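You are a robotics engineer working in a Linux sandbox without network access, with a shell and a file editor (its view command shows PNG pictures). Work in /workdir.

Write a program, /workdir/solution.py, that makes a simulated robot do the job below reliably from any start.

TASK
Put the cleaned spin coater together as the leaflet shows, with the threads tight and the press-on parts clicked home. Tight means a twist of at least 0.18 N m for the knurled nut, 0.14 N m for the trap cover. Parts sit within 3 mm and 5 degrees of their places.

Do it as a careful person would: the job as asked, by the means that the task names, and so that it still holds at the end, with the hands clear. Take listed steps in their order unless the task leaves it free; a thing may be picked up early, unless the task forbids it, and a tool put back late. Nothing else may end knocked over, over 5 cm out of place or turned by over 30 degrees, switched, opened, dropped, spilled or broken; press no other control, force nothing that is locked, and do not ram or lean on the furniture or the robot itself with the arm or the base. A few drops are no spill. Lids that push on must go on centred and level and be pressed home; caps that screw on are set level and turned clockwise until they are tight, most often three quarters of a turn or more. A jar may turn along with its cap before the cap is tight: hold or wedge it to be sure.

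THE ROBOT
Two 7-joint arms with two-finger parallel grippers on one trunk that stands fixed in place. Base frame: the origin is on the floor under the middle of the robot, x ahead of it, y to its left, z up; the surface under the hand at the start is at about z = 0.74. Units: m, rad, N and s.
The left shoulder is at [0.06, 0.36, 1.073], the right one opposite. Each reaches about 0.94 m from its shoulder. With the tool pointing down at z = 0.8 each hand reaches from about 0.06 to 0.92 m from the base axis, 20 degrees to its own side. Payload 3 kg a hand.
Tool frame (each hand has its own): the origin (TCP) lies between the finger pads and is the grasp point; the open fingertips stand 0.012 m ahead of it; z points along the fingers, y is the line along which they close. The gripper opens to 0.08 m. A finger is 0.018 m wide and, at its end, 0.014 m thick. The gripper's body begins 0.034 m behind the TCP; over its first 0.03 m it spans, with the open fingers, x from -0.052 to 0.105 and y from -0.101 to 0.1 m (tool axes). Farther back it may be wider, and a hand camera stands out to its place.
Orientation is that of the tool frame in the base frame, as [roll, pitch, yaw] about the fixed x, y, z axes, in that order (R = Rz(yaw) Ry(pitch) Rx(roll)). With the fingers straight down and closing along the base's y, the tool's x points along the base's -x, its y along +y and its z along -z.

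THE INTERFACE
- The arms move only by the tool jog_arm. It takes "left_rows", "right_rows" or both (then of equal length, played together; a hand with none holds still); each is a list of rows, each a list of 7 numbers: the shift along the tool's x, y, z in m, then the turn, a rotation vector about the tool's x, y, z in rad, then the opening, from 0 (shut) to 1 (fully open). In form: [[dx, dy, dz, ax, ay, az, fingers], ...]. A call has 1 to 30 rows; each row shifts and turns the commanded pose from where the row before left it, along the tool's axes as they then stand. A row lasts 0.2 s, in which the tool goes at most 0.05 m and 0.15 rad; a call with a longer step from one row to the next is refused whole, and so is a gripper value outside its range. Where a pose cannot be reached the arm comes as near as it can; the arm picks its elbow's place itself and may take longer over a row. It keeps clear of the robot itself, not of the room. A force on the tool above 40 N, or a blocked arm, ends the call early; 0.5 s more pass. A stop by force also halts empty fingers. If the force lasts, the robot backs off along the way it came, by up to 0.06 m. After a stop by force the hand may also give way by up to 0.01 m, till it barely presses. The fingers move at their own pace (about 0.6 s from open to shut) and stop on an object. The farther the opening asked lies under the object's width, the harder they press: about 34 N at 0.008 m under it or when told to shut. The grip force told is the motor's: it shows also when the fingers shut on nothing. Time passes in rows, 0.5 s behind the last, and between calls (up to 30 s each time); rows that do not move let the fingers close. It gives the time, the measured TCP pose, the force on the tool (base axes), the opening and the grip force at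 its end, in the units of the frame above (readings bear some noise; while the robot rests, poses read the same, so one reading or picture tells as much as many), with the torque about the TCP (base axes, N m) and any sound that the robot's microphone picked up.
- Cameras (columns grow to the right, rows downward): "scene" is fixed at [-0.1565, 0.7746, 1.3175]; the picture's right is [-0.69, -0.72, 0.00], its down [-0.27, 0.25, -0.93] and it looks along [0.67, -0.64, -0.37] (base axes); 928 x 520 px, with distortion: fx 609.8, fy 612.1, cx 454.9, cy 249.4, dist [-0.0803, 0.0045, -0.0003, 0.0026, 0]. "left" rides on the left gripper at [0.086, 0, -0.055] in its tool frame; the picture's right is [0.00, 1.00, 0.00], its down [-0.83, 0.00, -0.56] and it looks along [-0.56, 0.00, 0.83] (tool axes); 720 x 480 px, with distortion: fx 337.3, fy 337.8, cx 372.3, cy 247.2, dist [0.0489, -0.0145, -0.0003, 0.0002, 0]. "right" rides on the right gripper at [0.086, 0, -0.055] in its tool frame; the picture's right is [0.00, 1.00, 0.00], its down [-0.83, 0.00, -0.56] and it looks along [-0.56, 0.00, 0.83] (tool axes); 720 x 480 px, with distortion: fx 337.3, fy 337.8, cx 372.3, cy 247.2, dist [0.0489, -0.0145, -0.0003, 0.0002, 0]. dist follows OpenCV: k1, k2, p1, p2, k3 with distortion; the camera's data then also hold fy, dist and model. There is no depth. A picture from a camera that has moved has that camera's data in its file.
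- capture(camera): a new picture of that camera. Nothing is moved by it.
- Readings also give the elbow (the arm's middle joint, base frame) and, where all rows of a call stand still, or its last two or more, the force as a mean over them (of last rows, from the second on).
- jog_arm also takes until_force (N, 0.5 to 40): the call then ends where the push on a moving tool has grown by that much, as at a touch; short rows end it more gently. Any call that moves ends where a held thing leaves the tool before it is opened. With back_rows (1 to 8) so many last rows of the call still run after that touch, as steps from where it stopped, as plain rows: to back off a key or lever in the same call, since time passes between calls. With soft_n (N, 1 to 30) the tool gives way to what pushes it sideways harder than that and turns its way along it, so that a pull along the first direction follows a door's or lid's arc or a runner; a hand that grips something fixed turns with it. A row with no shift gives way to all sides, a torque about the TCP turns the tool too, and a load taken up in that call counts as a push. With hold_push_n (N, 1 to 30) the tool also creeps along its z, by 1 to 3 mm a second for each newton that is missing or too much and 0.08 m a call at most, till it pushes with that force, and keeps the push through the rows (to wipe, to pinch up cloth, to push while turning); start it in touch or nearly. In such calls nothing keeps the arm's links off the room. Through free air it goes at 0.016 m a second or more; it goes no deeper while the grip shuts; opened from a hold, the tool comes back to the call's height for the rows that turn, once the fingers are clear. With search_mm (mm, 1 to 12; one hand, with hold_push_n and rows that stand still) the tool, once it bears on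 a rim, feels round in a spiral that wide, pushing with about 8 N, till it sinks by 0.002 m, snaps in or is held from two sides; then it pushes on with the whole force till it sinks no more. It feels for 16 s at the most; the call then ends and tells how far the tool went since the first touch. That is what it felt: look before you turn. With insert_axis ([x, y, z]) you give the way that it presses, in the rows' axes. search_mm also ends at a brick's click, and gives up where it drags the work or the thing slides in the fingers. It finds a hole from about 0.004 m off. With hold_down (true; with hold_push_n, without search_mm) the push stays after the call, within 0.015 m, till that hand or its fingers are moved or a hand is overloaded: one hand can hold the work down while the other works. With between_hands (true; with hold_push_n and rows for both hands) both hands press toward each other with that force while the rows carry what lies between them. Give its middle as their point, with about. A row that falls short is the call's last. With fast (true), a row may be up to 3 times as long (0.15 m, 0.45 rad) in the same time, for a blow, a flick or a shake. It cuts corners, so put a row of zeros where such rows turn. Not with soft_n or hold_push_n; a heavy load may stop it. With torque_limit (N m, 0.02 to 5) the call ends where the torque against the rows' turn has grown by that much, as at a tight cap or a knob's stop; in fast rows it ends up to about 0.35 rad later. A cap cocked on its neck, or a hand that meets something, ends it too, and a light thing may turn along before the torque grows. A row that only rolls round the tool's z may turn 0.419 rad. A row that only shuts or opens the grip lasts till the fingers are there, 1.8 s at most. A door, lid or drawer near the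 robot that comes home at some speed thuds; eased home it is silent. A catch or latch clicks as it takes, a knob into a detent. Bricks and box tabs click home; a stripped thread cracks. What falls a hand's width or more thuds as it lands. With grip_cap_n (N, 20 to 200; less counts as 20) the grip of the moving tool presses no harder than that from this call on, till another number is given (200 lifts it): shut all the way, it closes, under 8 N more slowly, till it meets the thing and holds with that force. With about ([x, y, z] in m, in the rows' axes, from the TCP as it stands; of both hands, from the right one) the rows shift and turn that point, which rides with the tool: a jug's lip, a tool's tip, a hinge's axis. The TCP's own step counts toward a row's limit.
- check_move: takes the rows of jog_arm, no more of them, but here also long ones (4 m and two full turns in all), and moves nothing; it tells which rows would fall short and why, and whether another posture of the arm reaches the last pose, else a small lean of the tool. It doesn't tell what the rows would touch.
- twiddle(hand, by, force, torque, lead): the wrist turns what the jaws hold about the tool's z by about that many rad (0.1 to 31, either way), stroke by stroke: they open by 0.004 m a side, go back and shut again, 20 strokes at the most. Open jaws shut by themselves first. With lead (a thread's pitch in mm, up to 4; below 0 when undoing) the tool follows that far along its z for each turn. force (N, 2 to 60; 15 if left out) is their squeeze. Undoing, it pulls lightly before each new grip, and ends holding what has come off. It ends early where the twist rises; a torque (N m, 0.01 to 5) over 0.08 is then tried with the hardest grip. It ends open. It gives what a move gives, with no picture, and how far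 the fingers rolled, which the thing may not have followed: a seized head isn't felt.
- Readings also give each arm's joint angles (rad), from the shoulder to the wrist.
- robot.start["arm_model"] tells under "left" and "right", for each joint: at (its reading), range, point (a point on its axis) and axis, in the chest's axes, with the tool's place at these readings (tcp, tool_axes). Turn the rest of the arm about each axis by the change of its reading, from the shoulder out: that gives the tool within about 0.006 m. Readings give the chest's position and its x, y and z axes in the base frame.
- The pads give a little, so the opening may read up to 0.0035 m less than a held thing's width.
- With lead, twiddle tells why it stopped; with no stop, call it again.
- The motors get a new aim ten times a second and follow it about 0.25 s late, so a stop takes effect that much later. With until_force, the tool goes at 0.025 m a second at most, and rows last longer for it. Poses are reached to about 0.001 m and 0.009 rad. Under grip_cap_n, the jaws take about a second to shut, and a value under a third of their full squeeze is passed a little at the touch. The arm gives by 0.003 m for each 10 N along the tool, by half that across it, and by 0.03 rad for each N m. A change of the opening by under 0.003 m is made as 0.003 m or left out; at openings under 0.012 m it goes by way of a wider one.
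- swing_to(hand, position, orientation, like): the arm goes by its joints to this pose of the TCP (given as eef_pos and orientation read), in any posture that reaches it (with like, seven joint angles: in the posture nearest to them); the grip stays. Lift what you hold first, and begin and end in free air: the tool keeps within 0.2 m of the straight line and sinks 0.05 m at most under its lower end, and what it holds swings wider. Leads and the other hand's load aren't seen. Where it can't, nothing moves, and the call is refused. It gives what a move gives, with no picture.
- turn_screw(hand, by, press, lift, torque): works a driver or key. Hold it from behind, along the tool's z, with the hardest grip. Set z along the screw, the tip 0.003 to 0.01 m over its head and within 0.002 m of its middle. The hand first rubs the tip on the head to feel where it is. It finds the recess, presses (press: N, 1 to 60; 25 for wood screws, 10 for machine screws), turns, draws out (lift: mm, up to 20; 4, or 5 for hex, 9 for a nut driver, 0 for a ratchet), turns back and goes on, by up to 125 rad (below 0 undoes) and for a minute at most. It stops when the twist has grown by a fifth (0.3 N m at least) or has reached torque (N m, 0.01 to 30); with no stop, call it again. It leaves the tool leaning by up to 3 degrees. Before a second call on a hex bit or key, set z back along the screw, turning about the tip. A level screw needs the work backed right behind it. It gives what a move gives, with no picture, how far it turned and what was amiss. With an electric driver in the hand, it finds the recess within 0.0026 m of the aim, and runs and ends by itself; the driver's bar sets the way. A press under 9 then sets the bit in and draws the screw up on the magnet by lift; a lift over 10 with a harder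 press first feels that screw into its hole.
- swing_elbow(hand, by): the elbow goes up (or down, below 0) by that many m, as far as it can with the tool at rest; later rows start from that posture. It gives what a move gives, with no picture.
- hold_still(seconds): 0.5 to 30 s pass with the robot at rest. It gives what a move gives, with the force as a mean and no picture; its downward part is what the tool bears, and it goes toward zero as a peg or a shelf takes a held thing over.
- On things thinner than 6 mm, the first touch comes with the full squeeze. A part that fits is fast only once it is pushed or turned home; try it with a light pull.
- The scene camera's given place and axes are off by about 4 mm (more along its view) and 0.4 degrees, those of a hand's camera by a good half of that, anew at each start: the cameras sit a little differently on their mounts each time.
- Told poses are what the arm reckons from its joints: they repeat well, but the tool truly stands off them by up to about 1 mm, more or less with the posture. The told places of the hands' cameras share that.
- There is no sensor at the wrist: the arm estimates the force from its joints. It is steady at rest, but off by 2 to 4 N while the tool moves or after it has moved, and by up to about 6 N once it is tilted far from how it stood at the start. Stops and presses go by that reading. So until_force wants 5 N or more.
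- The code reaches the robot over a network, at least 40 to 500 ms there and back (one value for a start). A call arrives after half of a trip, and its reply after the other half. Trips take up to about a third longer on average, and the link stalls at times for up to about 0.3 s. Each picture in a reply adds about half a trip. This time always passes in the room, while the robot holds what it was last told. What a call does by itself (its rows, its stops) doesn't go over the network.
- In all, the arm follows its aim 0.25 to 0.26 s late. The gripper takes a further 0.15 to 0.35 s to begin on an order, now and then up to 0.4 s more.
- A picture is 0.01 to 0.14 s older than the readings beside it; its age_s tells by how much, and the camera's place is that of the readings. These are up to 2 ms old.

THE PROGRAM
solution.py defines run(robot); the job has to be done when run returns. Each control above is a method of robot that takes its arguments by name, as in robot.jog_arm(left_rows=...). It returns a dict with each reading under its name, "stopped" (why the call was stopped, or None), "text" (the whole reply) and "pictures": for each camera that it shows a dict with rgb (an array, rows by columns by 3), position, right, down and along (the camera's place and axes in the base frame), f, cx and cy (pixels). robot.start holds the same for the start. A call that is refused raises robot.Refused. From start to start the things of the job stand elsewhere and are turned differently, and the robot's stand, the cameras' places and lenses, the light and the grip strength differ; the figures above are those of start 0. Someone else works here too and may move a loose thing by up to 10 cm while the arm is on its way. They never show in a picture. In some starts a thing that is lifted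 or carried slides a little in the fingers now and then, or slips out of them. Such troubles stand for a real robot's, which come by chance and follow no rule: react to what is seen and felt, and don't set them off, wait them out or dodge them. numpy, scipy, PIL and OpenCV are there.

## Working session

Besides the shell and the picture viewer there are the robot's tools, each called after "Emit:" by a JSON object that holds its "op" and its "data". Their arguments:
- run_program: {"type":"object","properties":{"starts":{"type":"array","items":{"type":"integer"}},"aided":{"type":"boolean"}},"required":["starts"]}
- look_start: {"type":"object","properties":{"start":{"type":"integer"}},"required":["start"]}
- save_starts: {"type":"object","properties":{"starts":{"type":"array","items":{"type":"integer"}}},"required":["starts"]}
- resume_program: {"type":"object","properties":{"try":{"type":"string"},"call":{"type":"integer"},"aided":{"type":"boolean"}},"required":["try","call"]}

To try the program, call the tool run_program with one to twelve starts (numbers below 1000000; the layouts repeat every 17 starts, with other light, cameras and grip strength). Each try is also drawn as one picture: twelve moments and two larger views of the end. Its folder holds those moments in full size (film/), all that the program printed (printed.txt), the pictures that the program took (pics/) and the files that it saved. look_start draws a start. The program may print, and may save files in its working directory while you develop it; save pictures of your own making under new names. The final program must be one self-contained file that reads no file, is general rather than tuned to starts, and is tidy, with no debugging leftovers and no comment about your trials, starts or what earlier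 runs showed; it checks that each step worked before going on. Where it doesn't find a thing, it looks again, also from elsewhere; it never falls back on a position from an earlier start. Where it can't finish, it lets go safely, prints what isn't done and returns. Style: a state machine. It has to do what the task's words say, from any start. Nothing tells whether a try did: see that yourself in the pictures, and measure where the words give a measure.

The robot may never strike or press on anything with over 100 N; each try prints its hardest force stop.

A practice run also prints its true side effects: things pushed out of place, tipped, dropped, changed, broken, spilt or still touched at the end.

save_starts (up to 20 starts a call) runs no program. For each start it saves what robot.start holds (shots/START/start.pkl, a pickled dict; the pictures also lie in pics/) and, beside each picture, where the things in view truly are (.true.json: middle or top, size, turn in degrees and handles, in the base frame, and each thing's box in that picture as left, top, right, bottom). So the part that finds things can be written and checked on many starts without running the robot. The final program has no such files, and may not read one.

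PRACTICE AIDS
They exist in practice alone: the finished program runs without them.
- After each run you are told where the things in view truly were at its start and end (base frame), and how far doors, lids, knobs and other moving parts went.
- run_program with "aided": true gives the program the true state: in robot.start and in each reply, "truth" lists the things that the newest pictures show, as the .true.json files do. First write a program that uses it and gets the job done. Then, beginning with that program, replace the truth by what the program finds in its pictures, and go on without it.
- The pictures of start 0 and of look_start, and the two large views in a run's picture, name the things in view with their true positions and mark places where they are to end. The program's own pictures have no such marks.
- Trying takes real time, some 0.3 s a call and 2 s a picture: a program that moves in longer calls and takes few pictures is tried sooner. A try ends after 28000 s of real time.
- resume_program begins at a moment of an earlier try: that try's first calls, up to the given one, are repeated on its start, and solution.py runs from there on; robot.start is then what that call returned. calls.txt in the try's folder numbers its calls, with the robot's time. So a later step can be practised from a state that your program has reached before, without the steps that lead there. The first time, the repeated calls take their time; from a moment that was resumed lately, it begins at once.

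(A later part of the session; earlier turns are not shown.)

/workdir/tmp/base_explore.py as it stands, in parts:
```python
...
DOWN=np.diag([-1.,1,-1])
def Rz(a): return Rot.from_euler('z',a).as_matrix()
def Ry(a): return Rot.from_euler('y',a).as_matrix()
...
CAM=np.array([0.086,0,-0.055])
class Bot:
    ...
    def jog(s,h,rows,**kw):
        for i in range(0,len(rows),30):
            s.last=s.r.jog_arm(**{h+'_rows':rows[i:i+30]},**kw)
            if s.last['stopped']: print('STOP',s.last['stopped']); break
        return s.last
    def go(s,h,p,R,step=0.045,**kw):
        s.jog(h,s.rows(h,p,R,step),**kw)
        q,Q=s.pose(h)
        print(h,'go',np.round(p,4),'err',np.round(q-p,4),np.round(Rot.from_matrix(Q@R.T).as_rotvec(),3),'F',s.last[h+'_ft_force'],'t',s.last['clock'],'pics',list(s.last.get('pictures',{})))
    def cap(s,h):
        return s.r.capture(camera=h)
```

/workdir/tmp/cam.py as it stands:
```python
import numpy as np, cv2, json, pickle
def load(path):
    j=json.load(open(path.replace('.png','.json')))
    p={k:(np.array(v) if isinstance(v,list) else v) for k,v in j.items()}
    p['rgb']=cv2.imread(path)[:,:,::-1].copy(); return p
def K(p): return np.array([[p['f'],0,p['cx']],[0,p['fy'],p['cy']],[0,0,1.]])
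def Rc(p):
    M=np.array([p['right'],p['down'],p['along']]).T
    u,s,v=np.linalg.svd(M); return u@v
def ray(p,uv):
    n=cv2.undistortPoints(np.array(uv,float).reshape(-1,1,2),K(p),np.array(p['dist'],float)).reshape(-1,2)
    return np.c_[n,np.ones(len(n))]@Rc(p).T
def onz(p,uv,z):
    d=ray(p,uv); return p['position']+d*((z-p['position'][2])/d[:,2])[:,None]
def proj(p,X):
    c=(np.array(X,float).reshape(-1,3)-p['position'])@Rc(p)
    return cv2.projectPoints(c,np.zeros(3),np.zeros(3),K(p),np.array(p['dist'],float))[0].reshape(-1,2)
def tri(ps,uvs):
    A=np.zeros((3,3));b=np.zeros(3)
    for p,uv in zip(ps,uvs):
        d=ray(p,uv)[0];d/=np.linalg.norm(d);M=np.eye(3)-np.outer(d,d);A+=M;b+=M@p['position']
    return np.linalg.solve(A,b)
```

Emit:
{"op": "run_program", "data": {"starts": [9]}}

```text
start 9: the program ran to its end; ended at 9 s after 7 calls; force stops 0; side effects: none; picture: runs/003_start9/film.png
truly, at the start (base frame, m): coater base middle [0.578, 0.143, 0.842], turned -87.0 degrees; catch bowl middle [0.555, 0.381, 0.761], turned -90.0 degrees; spindle guard middle [0.377, 0.192, 0.746], turned -5.0 degrees; fragment adapter middle [0.688, -0.367, 0.745], turned -125.0 degrees; splash ring middle [0.781, 0.348, 0.759], turned -104.0 degrees; coater lid middle [0.594, 0.547, 0.753], turned -77.0 degrees; post sleeve middle [0.449, -0.076, 0.769], turned -3.0 degrees; dispense arm middle [0.422, 0.325, 0.748], turned 62.0 degrees; syringe filter middle [0.774, -0.287, 0.762], turned -78.0 degrees; bronze element middle [0.376, -0.32, 0.752], turned 34.0 degrees; waste jar middle [0.531, -0.07, 0.765], turned -52.0 degrees; medium chuck middle [0.425, 0.022, 0.751], turned -135.0 degrees; small chuck middle [0.506, -0.351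, 0.751], turned -126.0 degrees; large chuck middle [0.481, -0.173, 0.751], turned 30.0 degrees; knurled nut middle [0.626, -0.189, 0.748], turned -175.0 degrees; resist syringe middle [0.669, -0.209, 0.751], turned 87.0 degrees
truly, at the end (base frame, m): coater base middle [0.578, 0.143, 0.842], turned -87.0 degrees; catch bowl middle [0.555, 0.381, 0.761], turned -90.0 degrees; spindle guard middle [0.377, 0.192, 0.746], turned -5.0 degrees; fragment adapter middle [0.688, -0.367, 0.745], turned -125.0 degrees; splash ring middle [0.781, 0.348, 0.759], turned -104.0 degrees; coater lid middle [0.594, 0.547, 0.753], turned -77.0 degrees; post sleeve middle [0.449, -0.076, 0.769], turned -3.0 degrees; dispense arm middle [0.422, 0.325, 0.748], turned 62.0 degrees; syringe filter middle [0.774, -0.287, 0.762], turned -78.0 degrees; bronze element middle [0.376, -0.32, 0.752], turned 34.0 degrees; waste jar middle [0.531, -0.07, 0.765], turned -52.0 degrees; medium chuck middle [0.425, 0.022, 0.751], turned -135.0 degrees; small chuck middle [0.506, -0.351, 0.751], turned -126.0 degrees; large chuck middle [0.481, -0.173, 0.751], turned 30.0 degrees; knurled nut middle [0.626, -0.189, 0.748], turned -175.0 degrees; resist syringe middle [0.669, -0.209, 0.751], turned 87.0 degrees
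['Refused', 'start']
right go [ 0.45 -0.45  1.1 ] err [-0.0005  0.0004  0.0005] [ 0.002 -0.002  0.001] F [0.0, 0.7, 1.1] t 2.1 pics []
clock: 2.1
left_eef_pos: [0.4741, 0.2015, 1.028]
left_orientation: [3.141, 0.0, 3.14]
left_ft_force: [-0.1, 0.4, 1.4]
left_torque: [-0.06, 0.0, -0.11]
left_opening: 0.0799
left_gripper_force: 0.1
left_joint angles: [0.232, -0.262, 0.131, 2.473, 0.042, 0.927, 0.332]
left_elbow: [0.0551, 0.3501, 1.399]
right_eef_pos: [0.4495, -0.4496, 1.1005]
right_orientation: [3.14, 0.002, -3.141]
right_ft_force: [0.0, 0.7, 1.1]
right_torque: [-0.04, -0.07, 0.02]
right_opening: 0.0799
right_gripper_force: 0.0
right_joint angles: [-0.075, -0.483, -0.136, 2.477, -0.068, 1.143, -0.168]
right_elbow: [-0.015, -0.366, 1.3911]
right joints allow a turn about the tool's z of: [3.316, -4.363]
chest position: [0.0003, 0.0, 1.073]
chest axes: [[1.0, -0.0002, 0.0001], [0.0002, 1.0, 0.0001], [-0.0001, -0.0001, 1.0]]
head pan, tilt: [0.22, 0.895]
left go [0.6521 0.15   1.0781] err [0.0003 0.0001 0.0002] [ 0.001 -0.001 -0.003] F [0.4, -1.0, 0.5] t 4.1 pics []
taken dict_keys(['stopped', 'text', 'taken', 'pictures'])
left go [0.6821 0.05   1.0481] err [ 0.0002  0.0004 -0.0002] [-0.001  0.002  0.005] F [-0.6, 0.6, 0.6] t 6.4 pics []
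taken dict_keys(['stopped', 'text', 'taken', 'pictures'])
left go [0.7021 0.     0.9981] err [0.     0.0001 0.0001] [ 0.001 -0.002 -0.001] F [0.3, -1.0, 1.3] t 8.1 pics []
taken dict_keys(['stopped', 'text', 'taken', 'pictures'])
```

```bash
cd /workdir; ls -R runs/003_start9; cat runs/003_start9/calls.txt | cut -c1-300
```

```text
runs/003_start9:
calls.txt
film
film.png
pics
printed.txt
solution.py

runs/003_start9/film:
00_0s.png
01_0s.png
02_0s.png
03_6s.png
04_6s.png
05_6s.png
06_6s.png
07_6s.png
08_6s.png
09_9s.png
10_9s.png
11_9s.png

runs/003_start9/pics:
000_left.json
000_left.png
000_right.json
000_right.png
000_scene.json
000_scene.png
003_left.json
003_left.png
006_left.json
006_left.png
008_left.json
008_left.png
1 2.1 s jog_arm
2 4.1 s jog_arm
3 4.4 s capture
4 6.4 s jog_arm
5 6.7 s capture
6 8.1 s jog_arm
7 8.5 s capture
```

View /workdir/runs/003_start9/film.png

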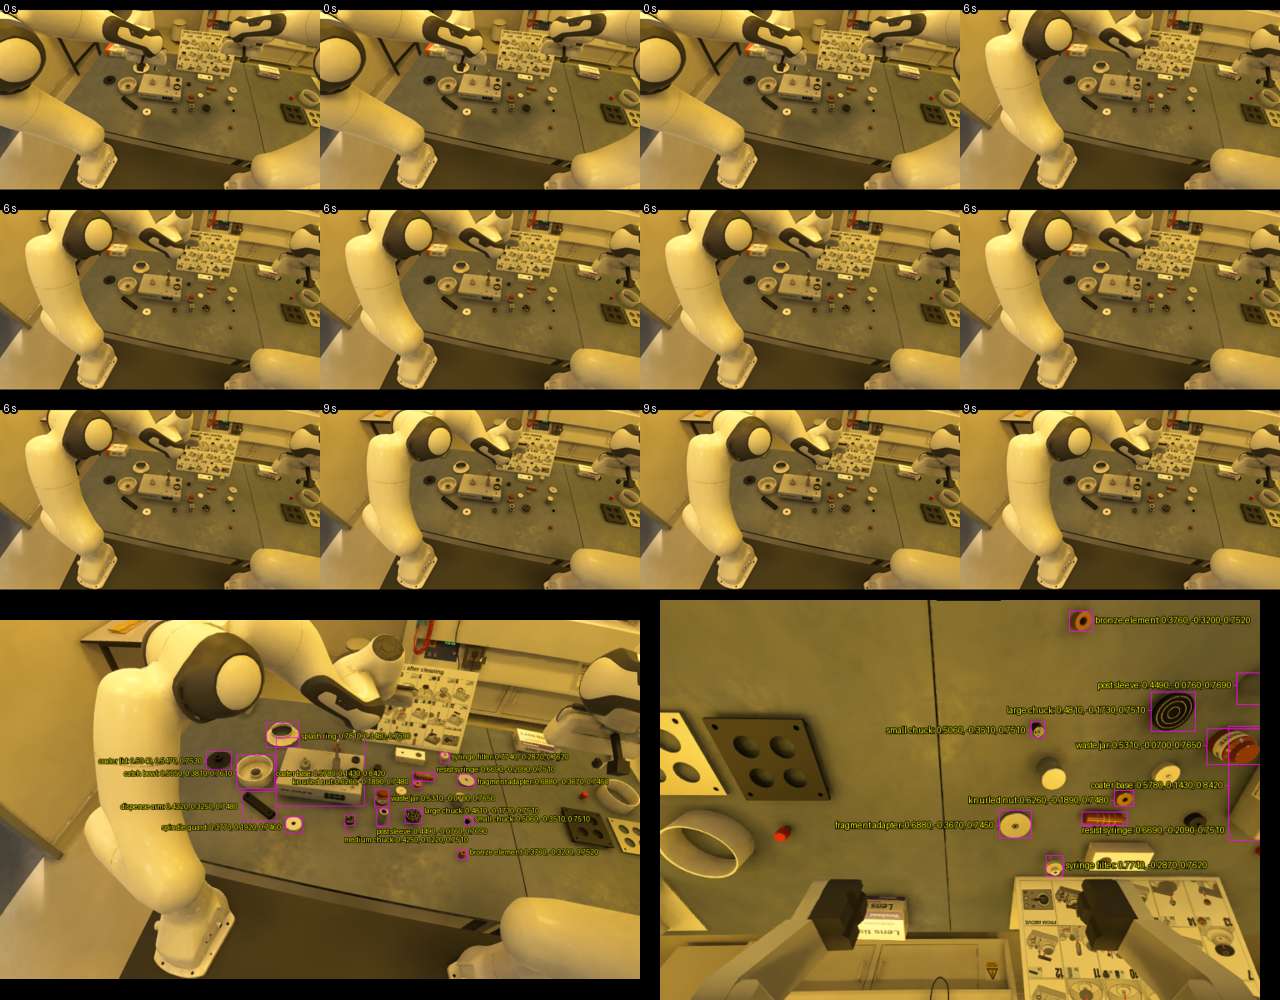

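```bash
cd /workdir; python3 - <<'E'
import cv2,numpy as np
ims=[cv2.imread(f'runs/003_start9/pics/{n}_left.png')[::-1,::-1] for n in ('003','008')]
cv2.imwrite('tmp/a.png',cv2.resize(np.vstack(ims),None,fx=1.5,fy=1.5,interpolation=cv2.INTER_CUBIC))
E
```

```text
(no output)
```

View /workdir/tmp/a.png

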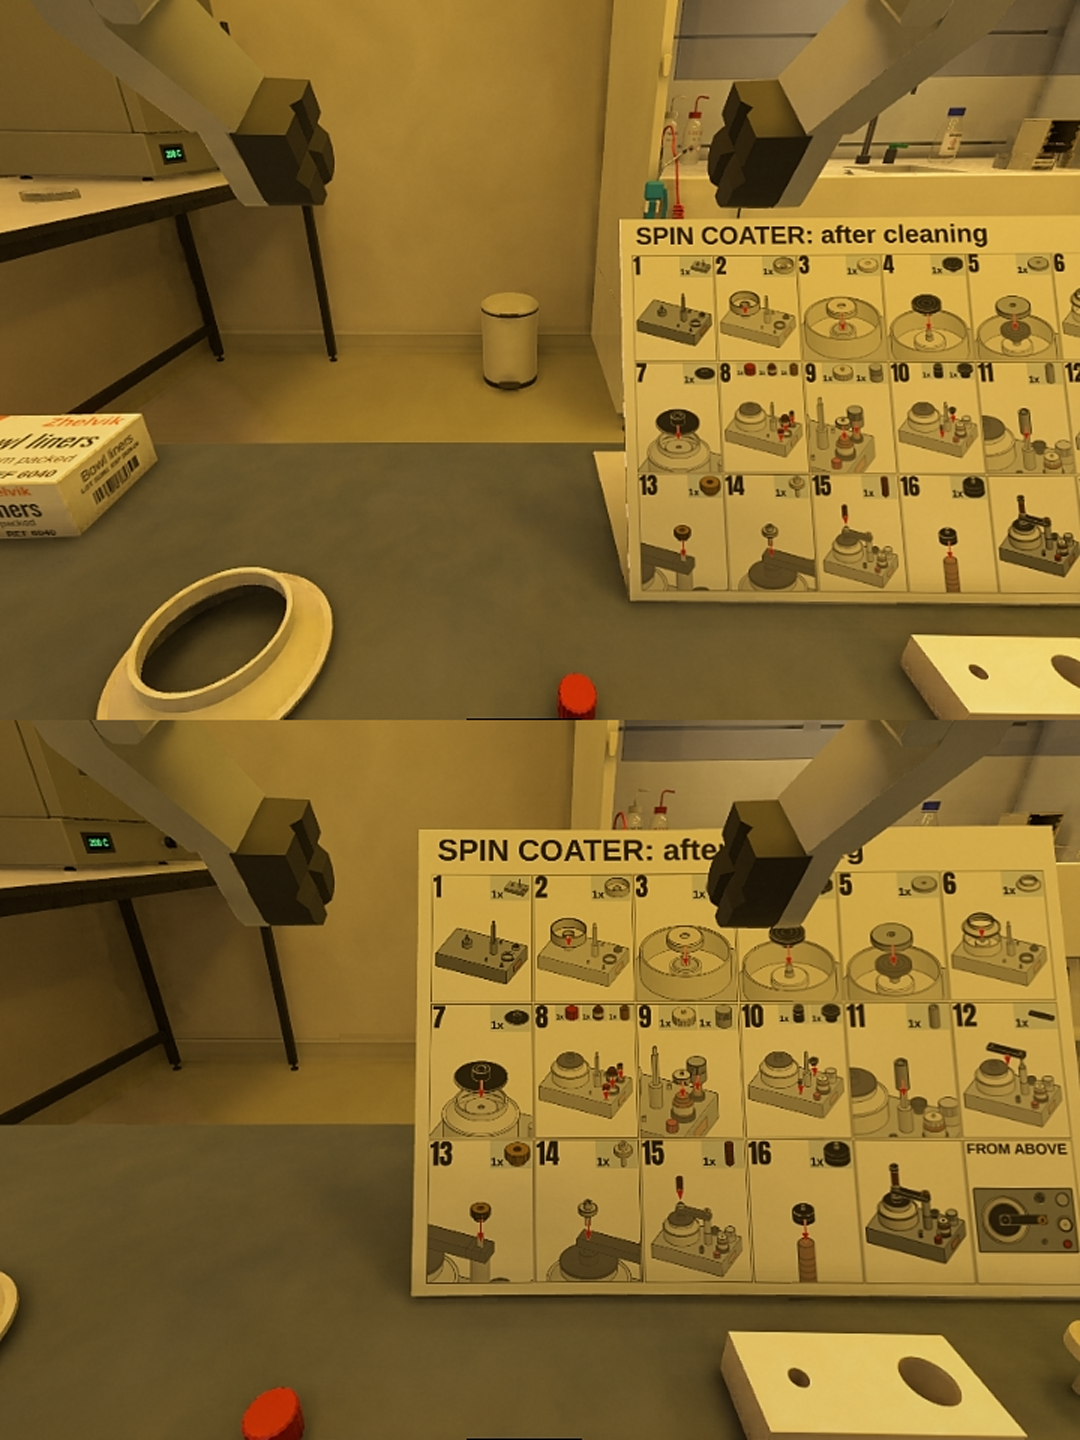

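```bash
cd /workdir; python3 - <<'E'
import sys; sys.path.insert(0,'tmp')
from cam import *
a=load('runs/003_start9/pics/003_left.png'); b=load('runs/003_start9/pics/008_left.png')
f=lambda u,v:(719-(u+.5)/1.5+.5,479-(v+.5)/1.5+.5)
TL=tri([a,b],[f(620,219),f(419,108)]);BL=tri([a,b],[f(631,600),f(411,576)])
print(TL,BL,np.linalg.norm(TL-BL))
print(onz(b,[f(1051,106)],TL[2]))
E
```

```text
[0.9777074  0.06786471 1.00530665] [0.8277167  0.06717416 0.74613827] 0.2994427107693308
[[ 1.2618869  -0.60957046  1.00530665]]
```

```bash
cd /workdir; cat tmp/base_explore.py > solution.py; cat >> solution.py <<'E'
def run(robot):
    b=Bot(robot)
    b.go('left',[0.45,0.45,1.1],DOWN)
    R=Ry(-0.453)@DOWN
    BL=np.array([0.828,0.067,0.746]); up=np.array([.5,0,.866]); n=np.array([-.866,0,.5])
    for k,v in enumerate((0.235,0.155,0.07)):
        ys=(0.07,0.21,0.35)
        for y in (ys if k%2==0 else ys[::-1]):
            cam=BL+up*v+np.array([0,-y,0])+n*0.13
            b.go('right',np.array(cam)-R@CAM,R)
            c=b.cap('right')
E
```

```text
(no output)
```

Emit:
{"op": "run_program", "data": {"starts": [9]}}

```text
start 9: the program ran to its end; ended at 24 s after 19 calls; force stops 0; side effects: none; picture: runs/004_start9/film.png
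truly, at the start (base frame, m): coater base middle [0.578, 0.143, 0.842], turned -87.0 degrees; catch bowl middle [0.555, 0.381, 0.761], turned -90.0 degrees; spindle guard middle [0.377, 0.192, 0.746], turned -5.0 degrees; fragment adapter middle [0.688, -0.367, 0.745], turned -125.0 degrees; splash ring middle [0.781, 0.348, 0.759], turned -104.0 degrees; coater lid middle [0.594, 0.547, 0.753], turned -77.0 degrees; post sleeve middle [0.449, -0.076, 0.769], turned -3.0 degrees; dispense arm middle [0.422, 0.325, 0.748], turned 62.0 degrees; syringe filter middle [0.774, -0.287, 0.762], turned -78.0 degrees; bronze element middle [0.376, -0.32, 0.752], turned 34.0 degrees; waste jar middle [0.531, -0.07, 0.765], turned -52.0 degrees; medium chuck middle [0.425, 0.022, 0.751], turned -135.0 degrees; small chuck middle [0.506, -0.351, 0.751], turned -126.0 degrees; large chuck middle [0.481, -0.173, 0.751], turned 30.0 degrees; knurled nut middle [0.626, -0.189, 0.748], turned -175.0 degrees; resist syringe middle [0.669, -0.209, 0.751], turned 87.0 degrees
truly, at the end (base frame, m): coater base middle [0.578, 0.143, 0.842], turned -87.0 degrees; catch bowl middle [0.555, 0.381, 0.761], turned -90.0 degrees; spindle guard middle [0.377, 0.192, 0.746], turned -5.0 degrees; fragment adapter middle [0.688, -0.367, 0.745], turned -125.0 degrees; splash ring middle [0.781, 0.348, 0.759], turned -104.0 degrees; coater lid middle [0.594, 0.547, 0.753], turned -77.0 degrees; post sleeve middle [0.449, -0.076, 0.769], turned -3.0 degrees; dispense arm middle [0.422, 0.325, 0.748], turned 62.0 degrees; syringe filter middle [0.774, -0.287, 0.762], turned -78.0 degrees; bronze element middle [0.376, -0.32, 0.752], turned 34.0 degrees; waste jar middle [0.531, -0.07, 0.765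], turned -52.0 degrees; medium chuck middle [0.425, 0.022, 0.751], turned -135.0 degrees; small chuck middle [0.506, -0.351, 0.751], turned -126.0 degrees; large chuck middle [0.481, -0.173, 0.751], turned 30.0 degrees; knurled nut middle [0.626, -0.189, 0.748], turned -175.0 degrees; resist syringe middle [0.669, -0.209, 0.751], turned 87.0 degrees
left go [0.45 0.45 1.1 ] err [ 0.0002 -0.0005  0.    ] [0.001 0.    0.   ] F [0.9, -0.2, 0.2] t 2.7 pics []
right go [ 0.9343 -0.003   1.0027] err [-0.0669 -0.0556  0.0073] [-0.003  0.097 -0.002] F [-0.2, 1.4, 0.0] t 5.8 pics []
right go [ 0.9343 -0.143   1.0027] err [-0.059   0.0729  0.0081] [0.001 0.081 0.   ] F [0.6, 1.0, 0.5] t 7.3 pics []
right go [ 0.9343 -0.283   1.0027] err [-0.0007 -0.0004 -0.0017] [-0.001  0.001 -0.002] F [0.7, 1.9, -0.3] t 10.1 pics []
right go [ 0.8943 -0.283   0.9334] err [0.0007 0.0008 0.0009] [ 0.    -0.002  0.001] F [0.2, 0.2, -0.4] t 11.8 pics []
right go [ 0.8943 -0.143   0.9334] err [-0.0002 -0.0019 -0.0006] [-0.003  0.003 -0.003] F [-0.2, 0.3, -1.1] t 13.9 pics []
right go [ 0.8943 -0.003   0.9334] err [-0.0015 -0.0602 -0.    ] [0.001 0.001 0.001] F [-0.3, -0.3, -1.1] t 16.0 pics []
right go [ 0.8518 -0.003   0.8598] err [ 0.0004 -0.0008  0.001 ] [ 0.001 -0.001  0.006] F [0.3, 2.2, 0.5] t 18.1 pics []
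right go [ 0.8518 -0.143   0.8598] err [-0.0001  0.0011 -0.0004] [ 0.001  0.003 -0.001] F [-1.5, 0.3, -1.7] t 21.0 pics []
right go [ 0.8518 -0.283   0.8598] err [-0.0012  0.0006  0.0001] [-0.001  0.001 -0.002] F [0.0, 1.6, -0.7] t 23.3 pics []
```

```bash
cd /workdir; ls runs/004_start9/pics; python3 - <<'E'
import sys,glob; sys.path.insert(0,'tmp')
from cam import *
BL=np.array([0.828,0.067,0.746]); up=np.array([.5,0,.866]); 
fs=sorted(glob.glob('runs/004_start9/pics/*_right.png'))[1:]
S=5000
def rect(p,u0,u1,v0,v1):
    U,V=np.meshgrid(np.arange(u0,u1,1/S),np.arange(v1,v0,-1/S))
    X=BL+V[...,None]*up+U[...,None]*np.array([0,-1,0])
    m=proj(p,X).reshape(*U.shape,2).astype('f4')
    im=cv2.remap(p['rgb'],m[...,0],m[...,1],cv2.INTER_CUBIC).astype(float)
    w=np.percentile(im.reshape(-1,3),85,axis=0); return np.clip(im/w*235,0,255).astype('u1')[:,:,::-1]
P=[load(f) for f in fs]
rows=[[(1,0),(1,1),(2,2)],[(5,0),(4,1),(3,2)],[(6,0),(7,1),(8,2)]]
vv=[(0.178,0.272),(0.09,0.185),(0.002,0.097)]
for r in range(3):
    ims=[rect(P[i],0.14*c-0.001,0.14*c+0.143,*vv[r]) for i,c in rows[r]]
    cv2.imwrite(f'tmp/leaf{r}.png',np.hstack(ims))
E
```

```text
000_left.json
000_left.png
000_right.json
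000_right.png
000_scene.json
000_scene.png
004_right.json
004_right.png
006_right.json
006_right.png
008_right.json
008_right.png
011_right.json
011_right.png
013_right.json
013_right.png
015_right.json
015_right.png
018_right.json
018_right.png
020_right.json
020_right.png
023_right.json
023_right.png
```

View /workdir/tmp/leaf0.png

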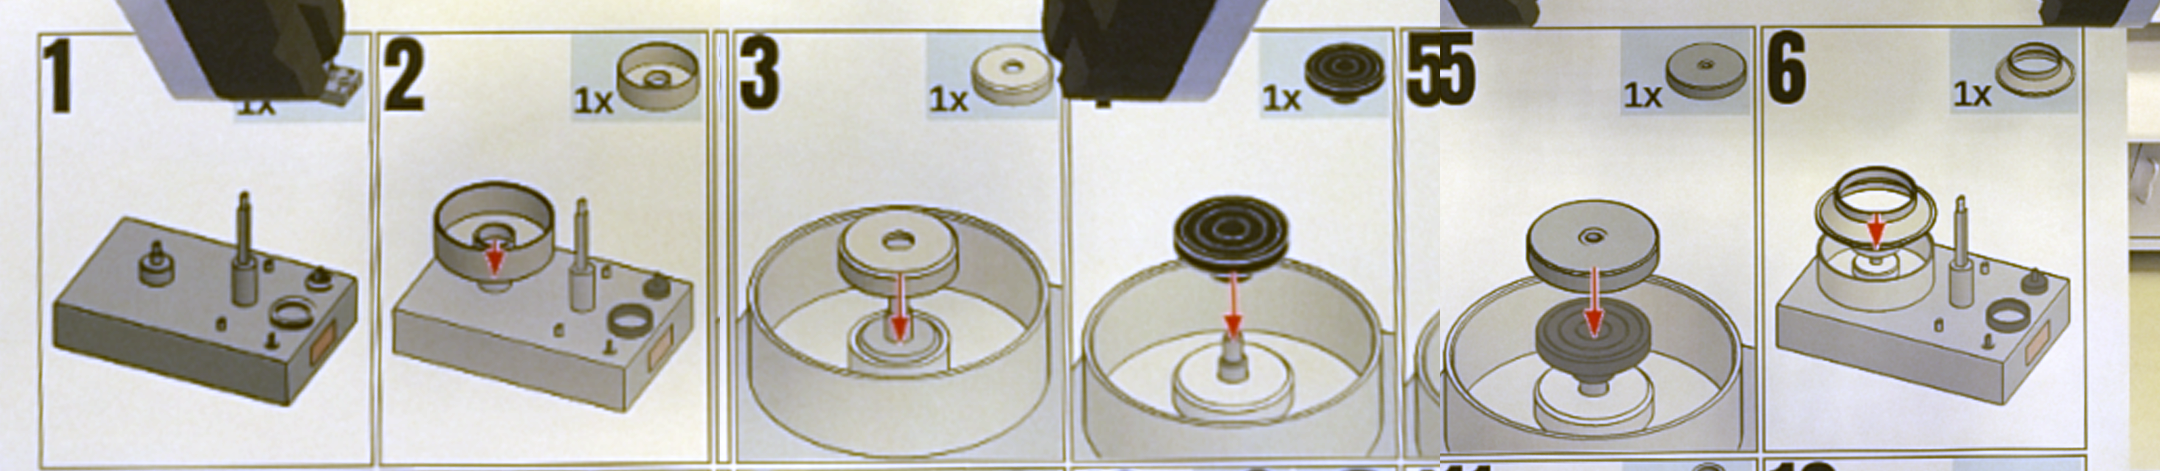

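View /workdir/tmp/leaf1.png

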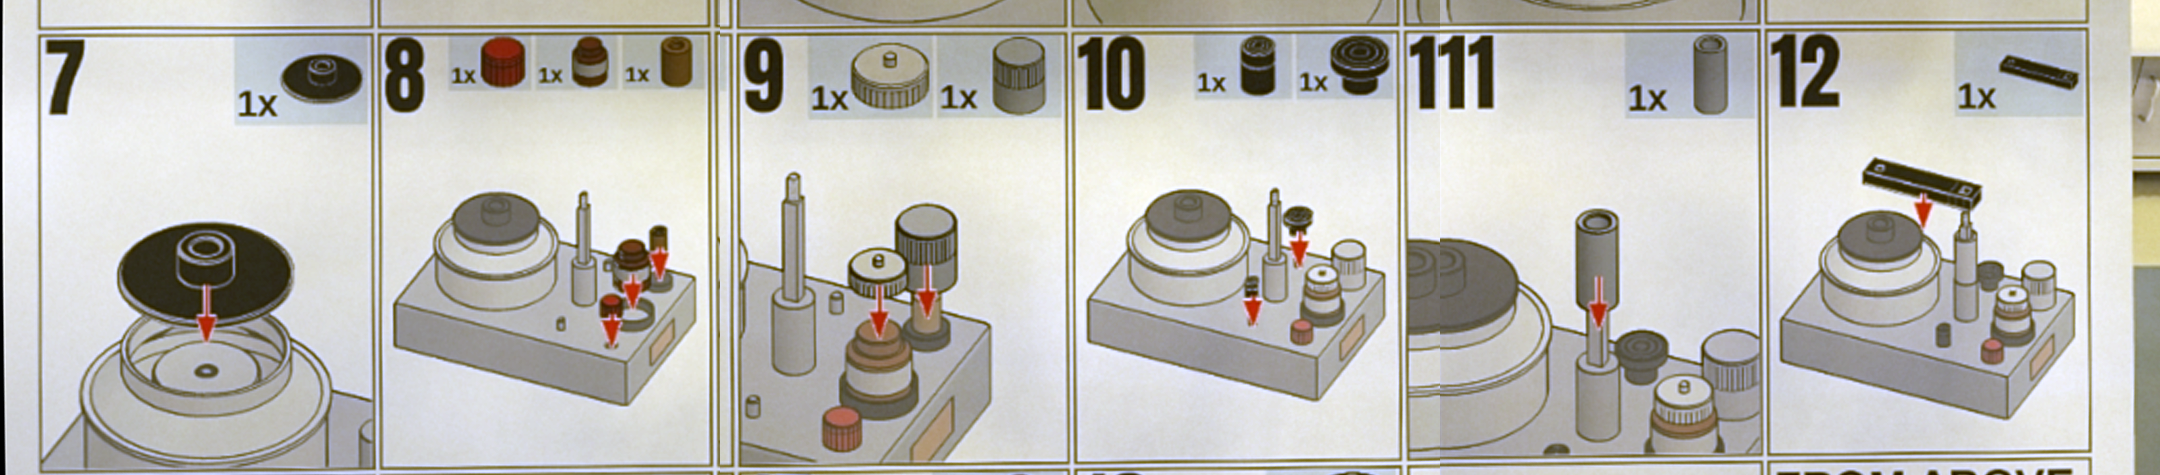

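View /workdir/tmp/leaf2.png

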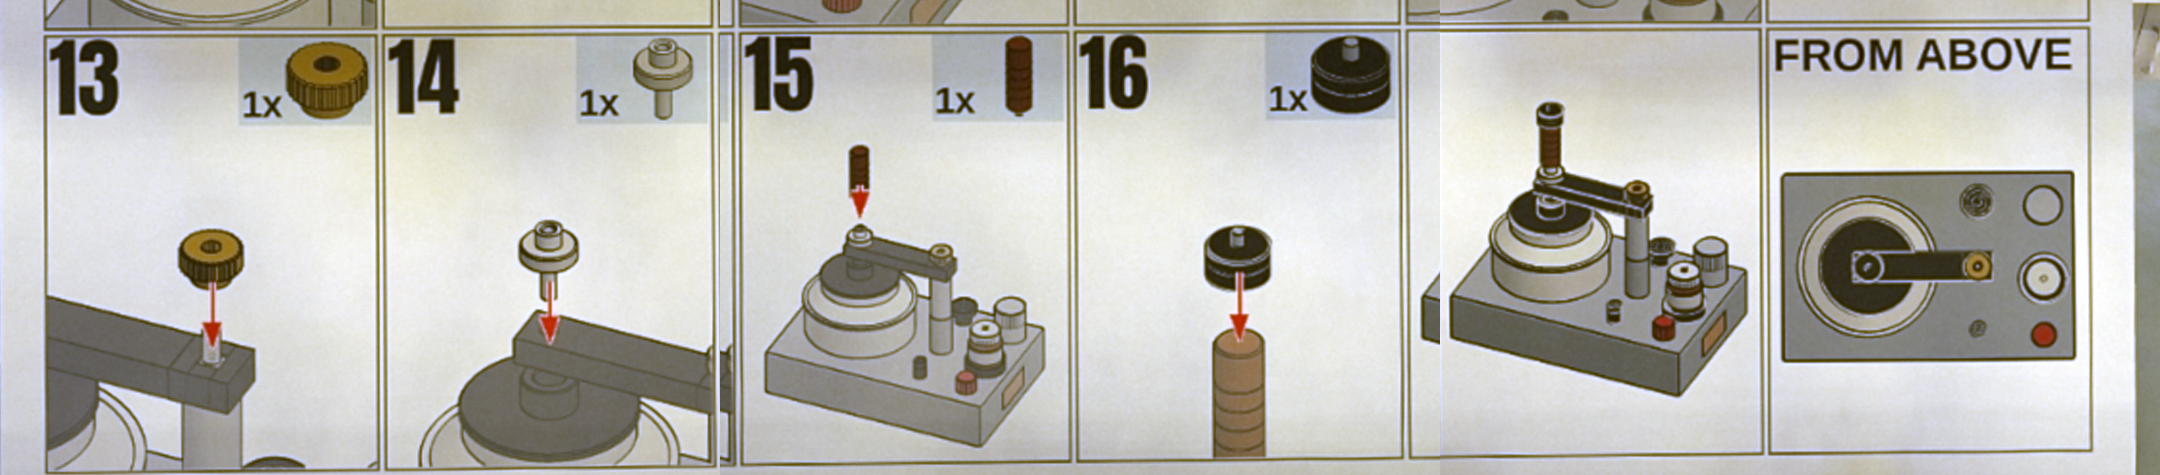

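```bash
cd /workdir
cat tmp/base_explore.py > solution.py; cat >> solution.py <<'E'
def look(b,h,target,dist,yaw,tilt=0.):
    R=Rz(yaw)@Ry(-tilt)@DOWN
    along=R@np.array([-.56,0,.83])
    cam=np.array(target)-along*dist
    b.go(h,cam-R@CAM,R); b.cap(h)
def run(robot):
    b=Bot(robot)
    b.go('right',[0.45,-0.45,1.1],DOWN)
    # same place, wrist roll only
    for yaw in (0,0.8,1.6,-0.8,-1.6):
        b.go('left',[0.578,0.143,1.0],Rz(yaw)@DOWN); b.cap('left')
    b.go('left',[0.5,0.2,1.0],DOWN)
    # low views of the spindle
    b.go('left',[0.44,0.21,1.0],DOWN)
    b.go('left',[0.5,0.22,0.88],DOWN); b.cap('left')
    b.go('left',[0.50,0.22,0.85],Ry(-0.4)@DOWN); b.cap('left')
    b.go('left',[0.45,0.07,0.90],Ry(-0.4)@DOWN); b.cap('left')
    b.go('left',[0.47,0.06,0.86],Ry(-0.4)@DOWN); b.cap('left')
    b.go('left',[0.50,0.09,0.95],Ry(-0.6)@DOWN); b.cap('left')
    b.go('left',[0.52,0.09,1.02],DOWN)
    b.go('left',[0.585,0.10,0.975],DOWN); b.cap('left')
    b.go('left',[0.65,0.10,1.0],Ry(0.5)@DOWN); b.cap('left')
    # the two hands look at each other
    b.go('left',[0.55,0.08,1.15],DOWN)
    b.go('right',[0.55,-0.2,1.12],Rz(np.pi/2)@Ry(-0.97)@DOWN); b.cap('right')
    b.go('left',[0.55,0.08,1.15],Rz(np.pi/2)@DOWN); b.cap('right')
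    b.go('left',[0.55,0.08,1.15],Rz(-np.pi/2)@DOWN); b.cap('right')
    b.go('left',[0.55,-0.1,1.17],Rz(-np.pi/2)@DOWN); b.cap('right')
    for o in (0.5,0.25,0.):
        b.open['left']=o; b.jog('left',[[0,0,0,0,0,0,o]]); print(b.last['left_opening'],b.last['left_gripper_force']); b.cap('left')
    b.cap('right')
E
```

```text
(no output)
```

Emit:
{"op": "run_program", "data": {"starts": [9]}}

```text
start 9: the program ran to its end; ended at 66 s after 44 calls; force stops 0; side effects: none; picture: runs/005_start9/film.png
truly, at the start (base frame, m): coater base middle [0.578, 0.143, 0.842], turned -87.0 degrees; catch bowl middle [0.555, 0.381, 0.761], turned -90.0 degrees; spindle guard middle [0.377, 0.192, 0.746], turned -5.0 degrees; fragment adapter middle [0.688, -0.367, 0.745], turned -125.0 degrees; splash ring middle [0.781, 0.348, 0.759], turned -104.0 degrees; coater lid middle [0.594, 0.547, 0.753], turned -77.0 degrees; post sleeve middle [0.449, -0.076, 0.769], turned -3.0 degrees; dispense arm middle [0.422, 0.325, 0.748], turned 62.0 degrees; syringe filter middle [0.774, -0.287, 0.762], turned -78.0 degrees; bronze element middle [0.376, -0.32, 0.752], turned 34.0 degrees; waste jar middle [0.531, -0.07, 0.765], turned -52.0 degrees; medium chuck middle [0.425, 0.022, 0.751], turned -135.0 degrees; small chuck middle [0.506, -0.351, 0.751], turned -126.0 degrees; large chuck middle [0.481, -0.173, 0.751], turned 30.0 degrees; knurled nut middle [0.626, -0.189, 0.748], turned -175.0 degrees; resist syringe middle [0.669, -0.209, 0.751], turned 87.0 degrees
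truly, at the end (base frame, m): coater base middle [0.578, 0.143, 0.842], turned -87.0 degrees; catch bowl middle [0.555, 0.381, 0.761], turned -90.0 degrees; spindle guard middle [0.377, 0.192, 0.746], turned -5.0 degrees; fragment adapter middle [0.688, -0.367, 0.745], turned -125.0 degrees; splash ring middle [0.781, 0.348, 0.759], turned -104.0 degrees; coater lid middle [0.594, 0.547, 0.753], turned -77.0 degrees; post sleeve middle [0.449, -0.076, 0.769], turned -3.0 degrees; dispense arm middle [0.422, 0.325, 0.748], turned 62.0 degrees; syringe filter middle [0.774, -0.287, 0.762], turned -78.0 degrees; bronze element middle [0.376, -0.32, 0.752], turned 34.0 degrees; waste jar middle [0.531, -0.07, 0.765], turned -52.0 degrees; medium chuck middle [0.425, 0.022, 0.751], turned -135.0 degrees; small chuck middle [0.506, -0.351, 0.751], turned -126.0 degrees; large chuck middle [0.481, -0.173, 0.751], turned 30.0 degrees; knurled nut middle [0.626, -0.189, 0.748], turned -175.0 degrees; resist syringe middle [0.669, -0.209, 0.751], turned 87.0 degrees
right go [ 0.45 -0.45  1.1 ] err [-0.0005  0.0004  0.0005] [ 0.002 -0.002  0.001] F [0.0, 0.7, 1.1] t 2.1 pics []
left go [0.578 0.143 1.   ] err [0.0004 0.0002 0.    ] [0.002 0.004 0.001] F [0.1, -0.4, 0.6] t 3.5 pics []
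left go [0.578 0.143 1.   ] err [-0.0003  0.0002  0.0001] [ 0.001 -0.002  0.002] F [0.6, -0.4, 1.1] t 6.0 pics []
left go [0.578 0.143 1.   ] err [-0.0001 -0.0003  0.0001] [-0.003 -0.006  0.001] F [0.7, -0.7, 1.0] t 8.6 pics []
left go [0.578 0.143 1.   ] err [ 0.0004 -0.0003  0.    ] [-0.002  0.005 -0.003] F [1.4, 0.7, -0.5] t 13.5 pics []
left go [0.578 0.143 1.   ] err [-0.0001  0.0004  0.0002] [-0.002 -0.002 -0.003] F [-0.4, -1.1, 0.5] t 16.0 pics []
left go [0.5 0.2 1. ] err [-0.0004 -0.0003 -0.0002] [-0.001 -0.004  0.009] F [1.9, -1.3, -0.4] t 19.8 pics []
left go [0.44 0.21 1.  ] err [0.0001 0.001  0.0001] [-0.    -0.004 -0.004] F [0.6, -0.5, -0.1] t 21.0 pics []
left go [0.5  0.22 0.88] err [-0.0013 -0.0006  0.0001] [ 0.004  0.009 -0.006] F [-0.3, 0.0, 0.6] t 22.7 pics []
left go [0.5  0.22 0.85] err [0.0002 0.0001 0.    ] [-0.001 -0.     0.005] F [0.1, -1.4, 0.3] t 25.1 pics []
left go [0.45 0.07 0.9 ] err [-0.0002 -0.0002 -0.0001] [ 0.005 -0.005  0.002] F [-0.7, -0.5, 0.9] t 27.2 pics []
left go [0.47 0.06 0.86] err [ 0.      0.0007 -0.0004] [0.    0.004 0.001] F [-1.9, -0.8, 0.6] t 29.0 pics []
left go [0.5  0.09 0.95] err [0.0006 0.0001 0.    ] [-0.007  0.001 -0.007] F [-1.5, -0.2, -0.4] t 31.0 pics []
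left go [0.52 0.09 1.02] err [-0.001  -0.0001  0.0002] [ 0.002 -0.006  0.006] F [0.2, -0.5, -0.1] t 33.3 pics []
left go [0.585 0.1   0.975] err [ 0.0005  0.0001 -0.0014] [0.002 0.005 0.006] F [1.2, 0.6, 0.3] t 34.7 pics []
left go [0.65 0.1  1.  ] err [-0.0006 -0.0015  0.0018] [-0.001 -0.005 -0.008] F [1.4, 0.2, 0.8] t 37.0 pics []
left go [0.55 0.08 1.15] err [ 0.0018  0.0004 -0.0003] [-0.004  0.    -0.   ] F [0.2, -0.6, 1.4] t 39.9 pics []
right go [ 0.55 -0.2   1.12] err [ 0.0012 -0.0015 -0.0012] [-0.003  0.004 -0.003] F [-0.5, 1.6, -1.3] t 44.0 pics []
left go [0.55 0.08 1.15] err [-0.0017  0.      0.0011] [ 0.007  0.006 -0.   ] F [1.8, 0.7, 0.3] t 50.3 pics []
left go [0.55 0.08 1.15] err [0.0003 0.0001 0.0009] [-0.002 -0.004  0.001] F [-0.1, 0.5, -0.5] t 56.2 pics []
left go [ 0.55 -0.1   1.17] err [ 0.0006 -0.0001  0.0005] [-0.003  0.004  0.   ] F [1.2, 0.0, 1.2] t 58.7 pics []
0.04 0.1
0.02 0.1
0.0 33.6
```

```bash
cd /workdir; cat > tmp/mont.py <<'E'
import cv2,numpy as np,sys,glob,os
def mont(fs,out,cols=3,scale=1.0,flip=True,wb=True):
    ims=[]
    for f in fs:
        i=cv2.imread(f)
        if flip and 'scene' not in f: i=i[::-1,::-1].copy()
        if wb:
            w=np.percentile(i.reshape(-1,3),97,axis=0); w=np.maximum(w,w.max()*.45); i=np.clip(i/w*235,0,255).astype('u1')
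        i=cv2.resize(i,(int(720*scale),int(480*scale)),interpolation=cv2.INTER_AREA if scale<1 else cv2.INTER_CUBIC)
        cv2.putText(i,os.path.basename(f)[:-4],(3,15),0,.5,(255,0,0),2); ims.append(i)
    while len(ims)%cols: ims.append(ims[0]*0)
    cv2.imwrite(out,np.vstack([np.hstack(ims[i:i+cols]) for i in range(0,len(ims),cols)]))
if __name__=='__main__':
    run=sys.argv[1]; a,b=int(sys.argv[2]),int(sys.argv[3]); cols=int(sys.argv[4]) if len(sys.argv)>4 else 3; sc=float(sys.argv[5]) if len(sys.argv)>5 else 1
    fs=sorted(glob.glob(f'runs/{run}*/pics/*.png'),key=lambda f:(int(os.path.basename(f).split('_')[0]),f))[3:]
    print(len(fs)); mont(fs[a:b],'tmp/a.png',cols,sc)
E
ls runs/005_start9/pics/*.png | xargs -n1 basename | tr '\n' ' '; python3 tmp/mont.py 005 5 11 2 1.25
```

```text
000_left.png 000_right.png 000_scene.png 003_left.png 006_left.png 008_left.png 011_left.png 013_left.png 018_left.png 021_left.png 023_left.png 025_left.png 028_left.png 031_left.png 034_left.png 038_right.png 041_right.png 044_right.png 046_right.png 048_left.png 051_left.png 053_left.png 054_right.png 20
```

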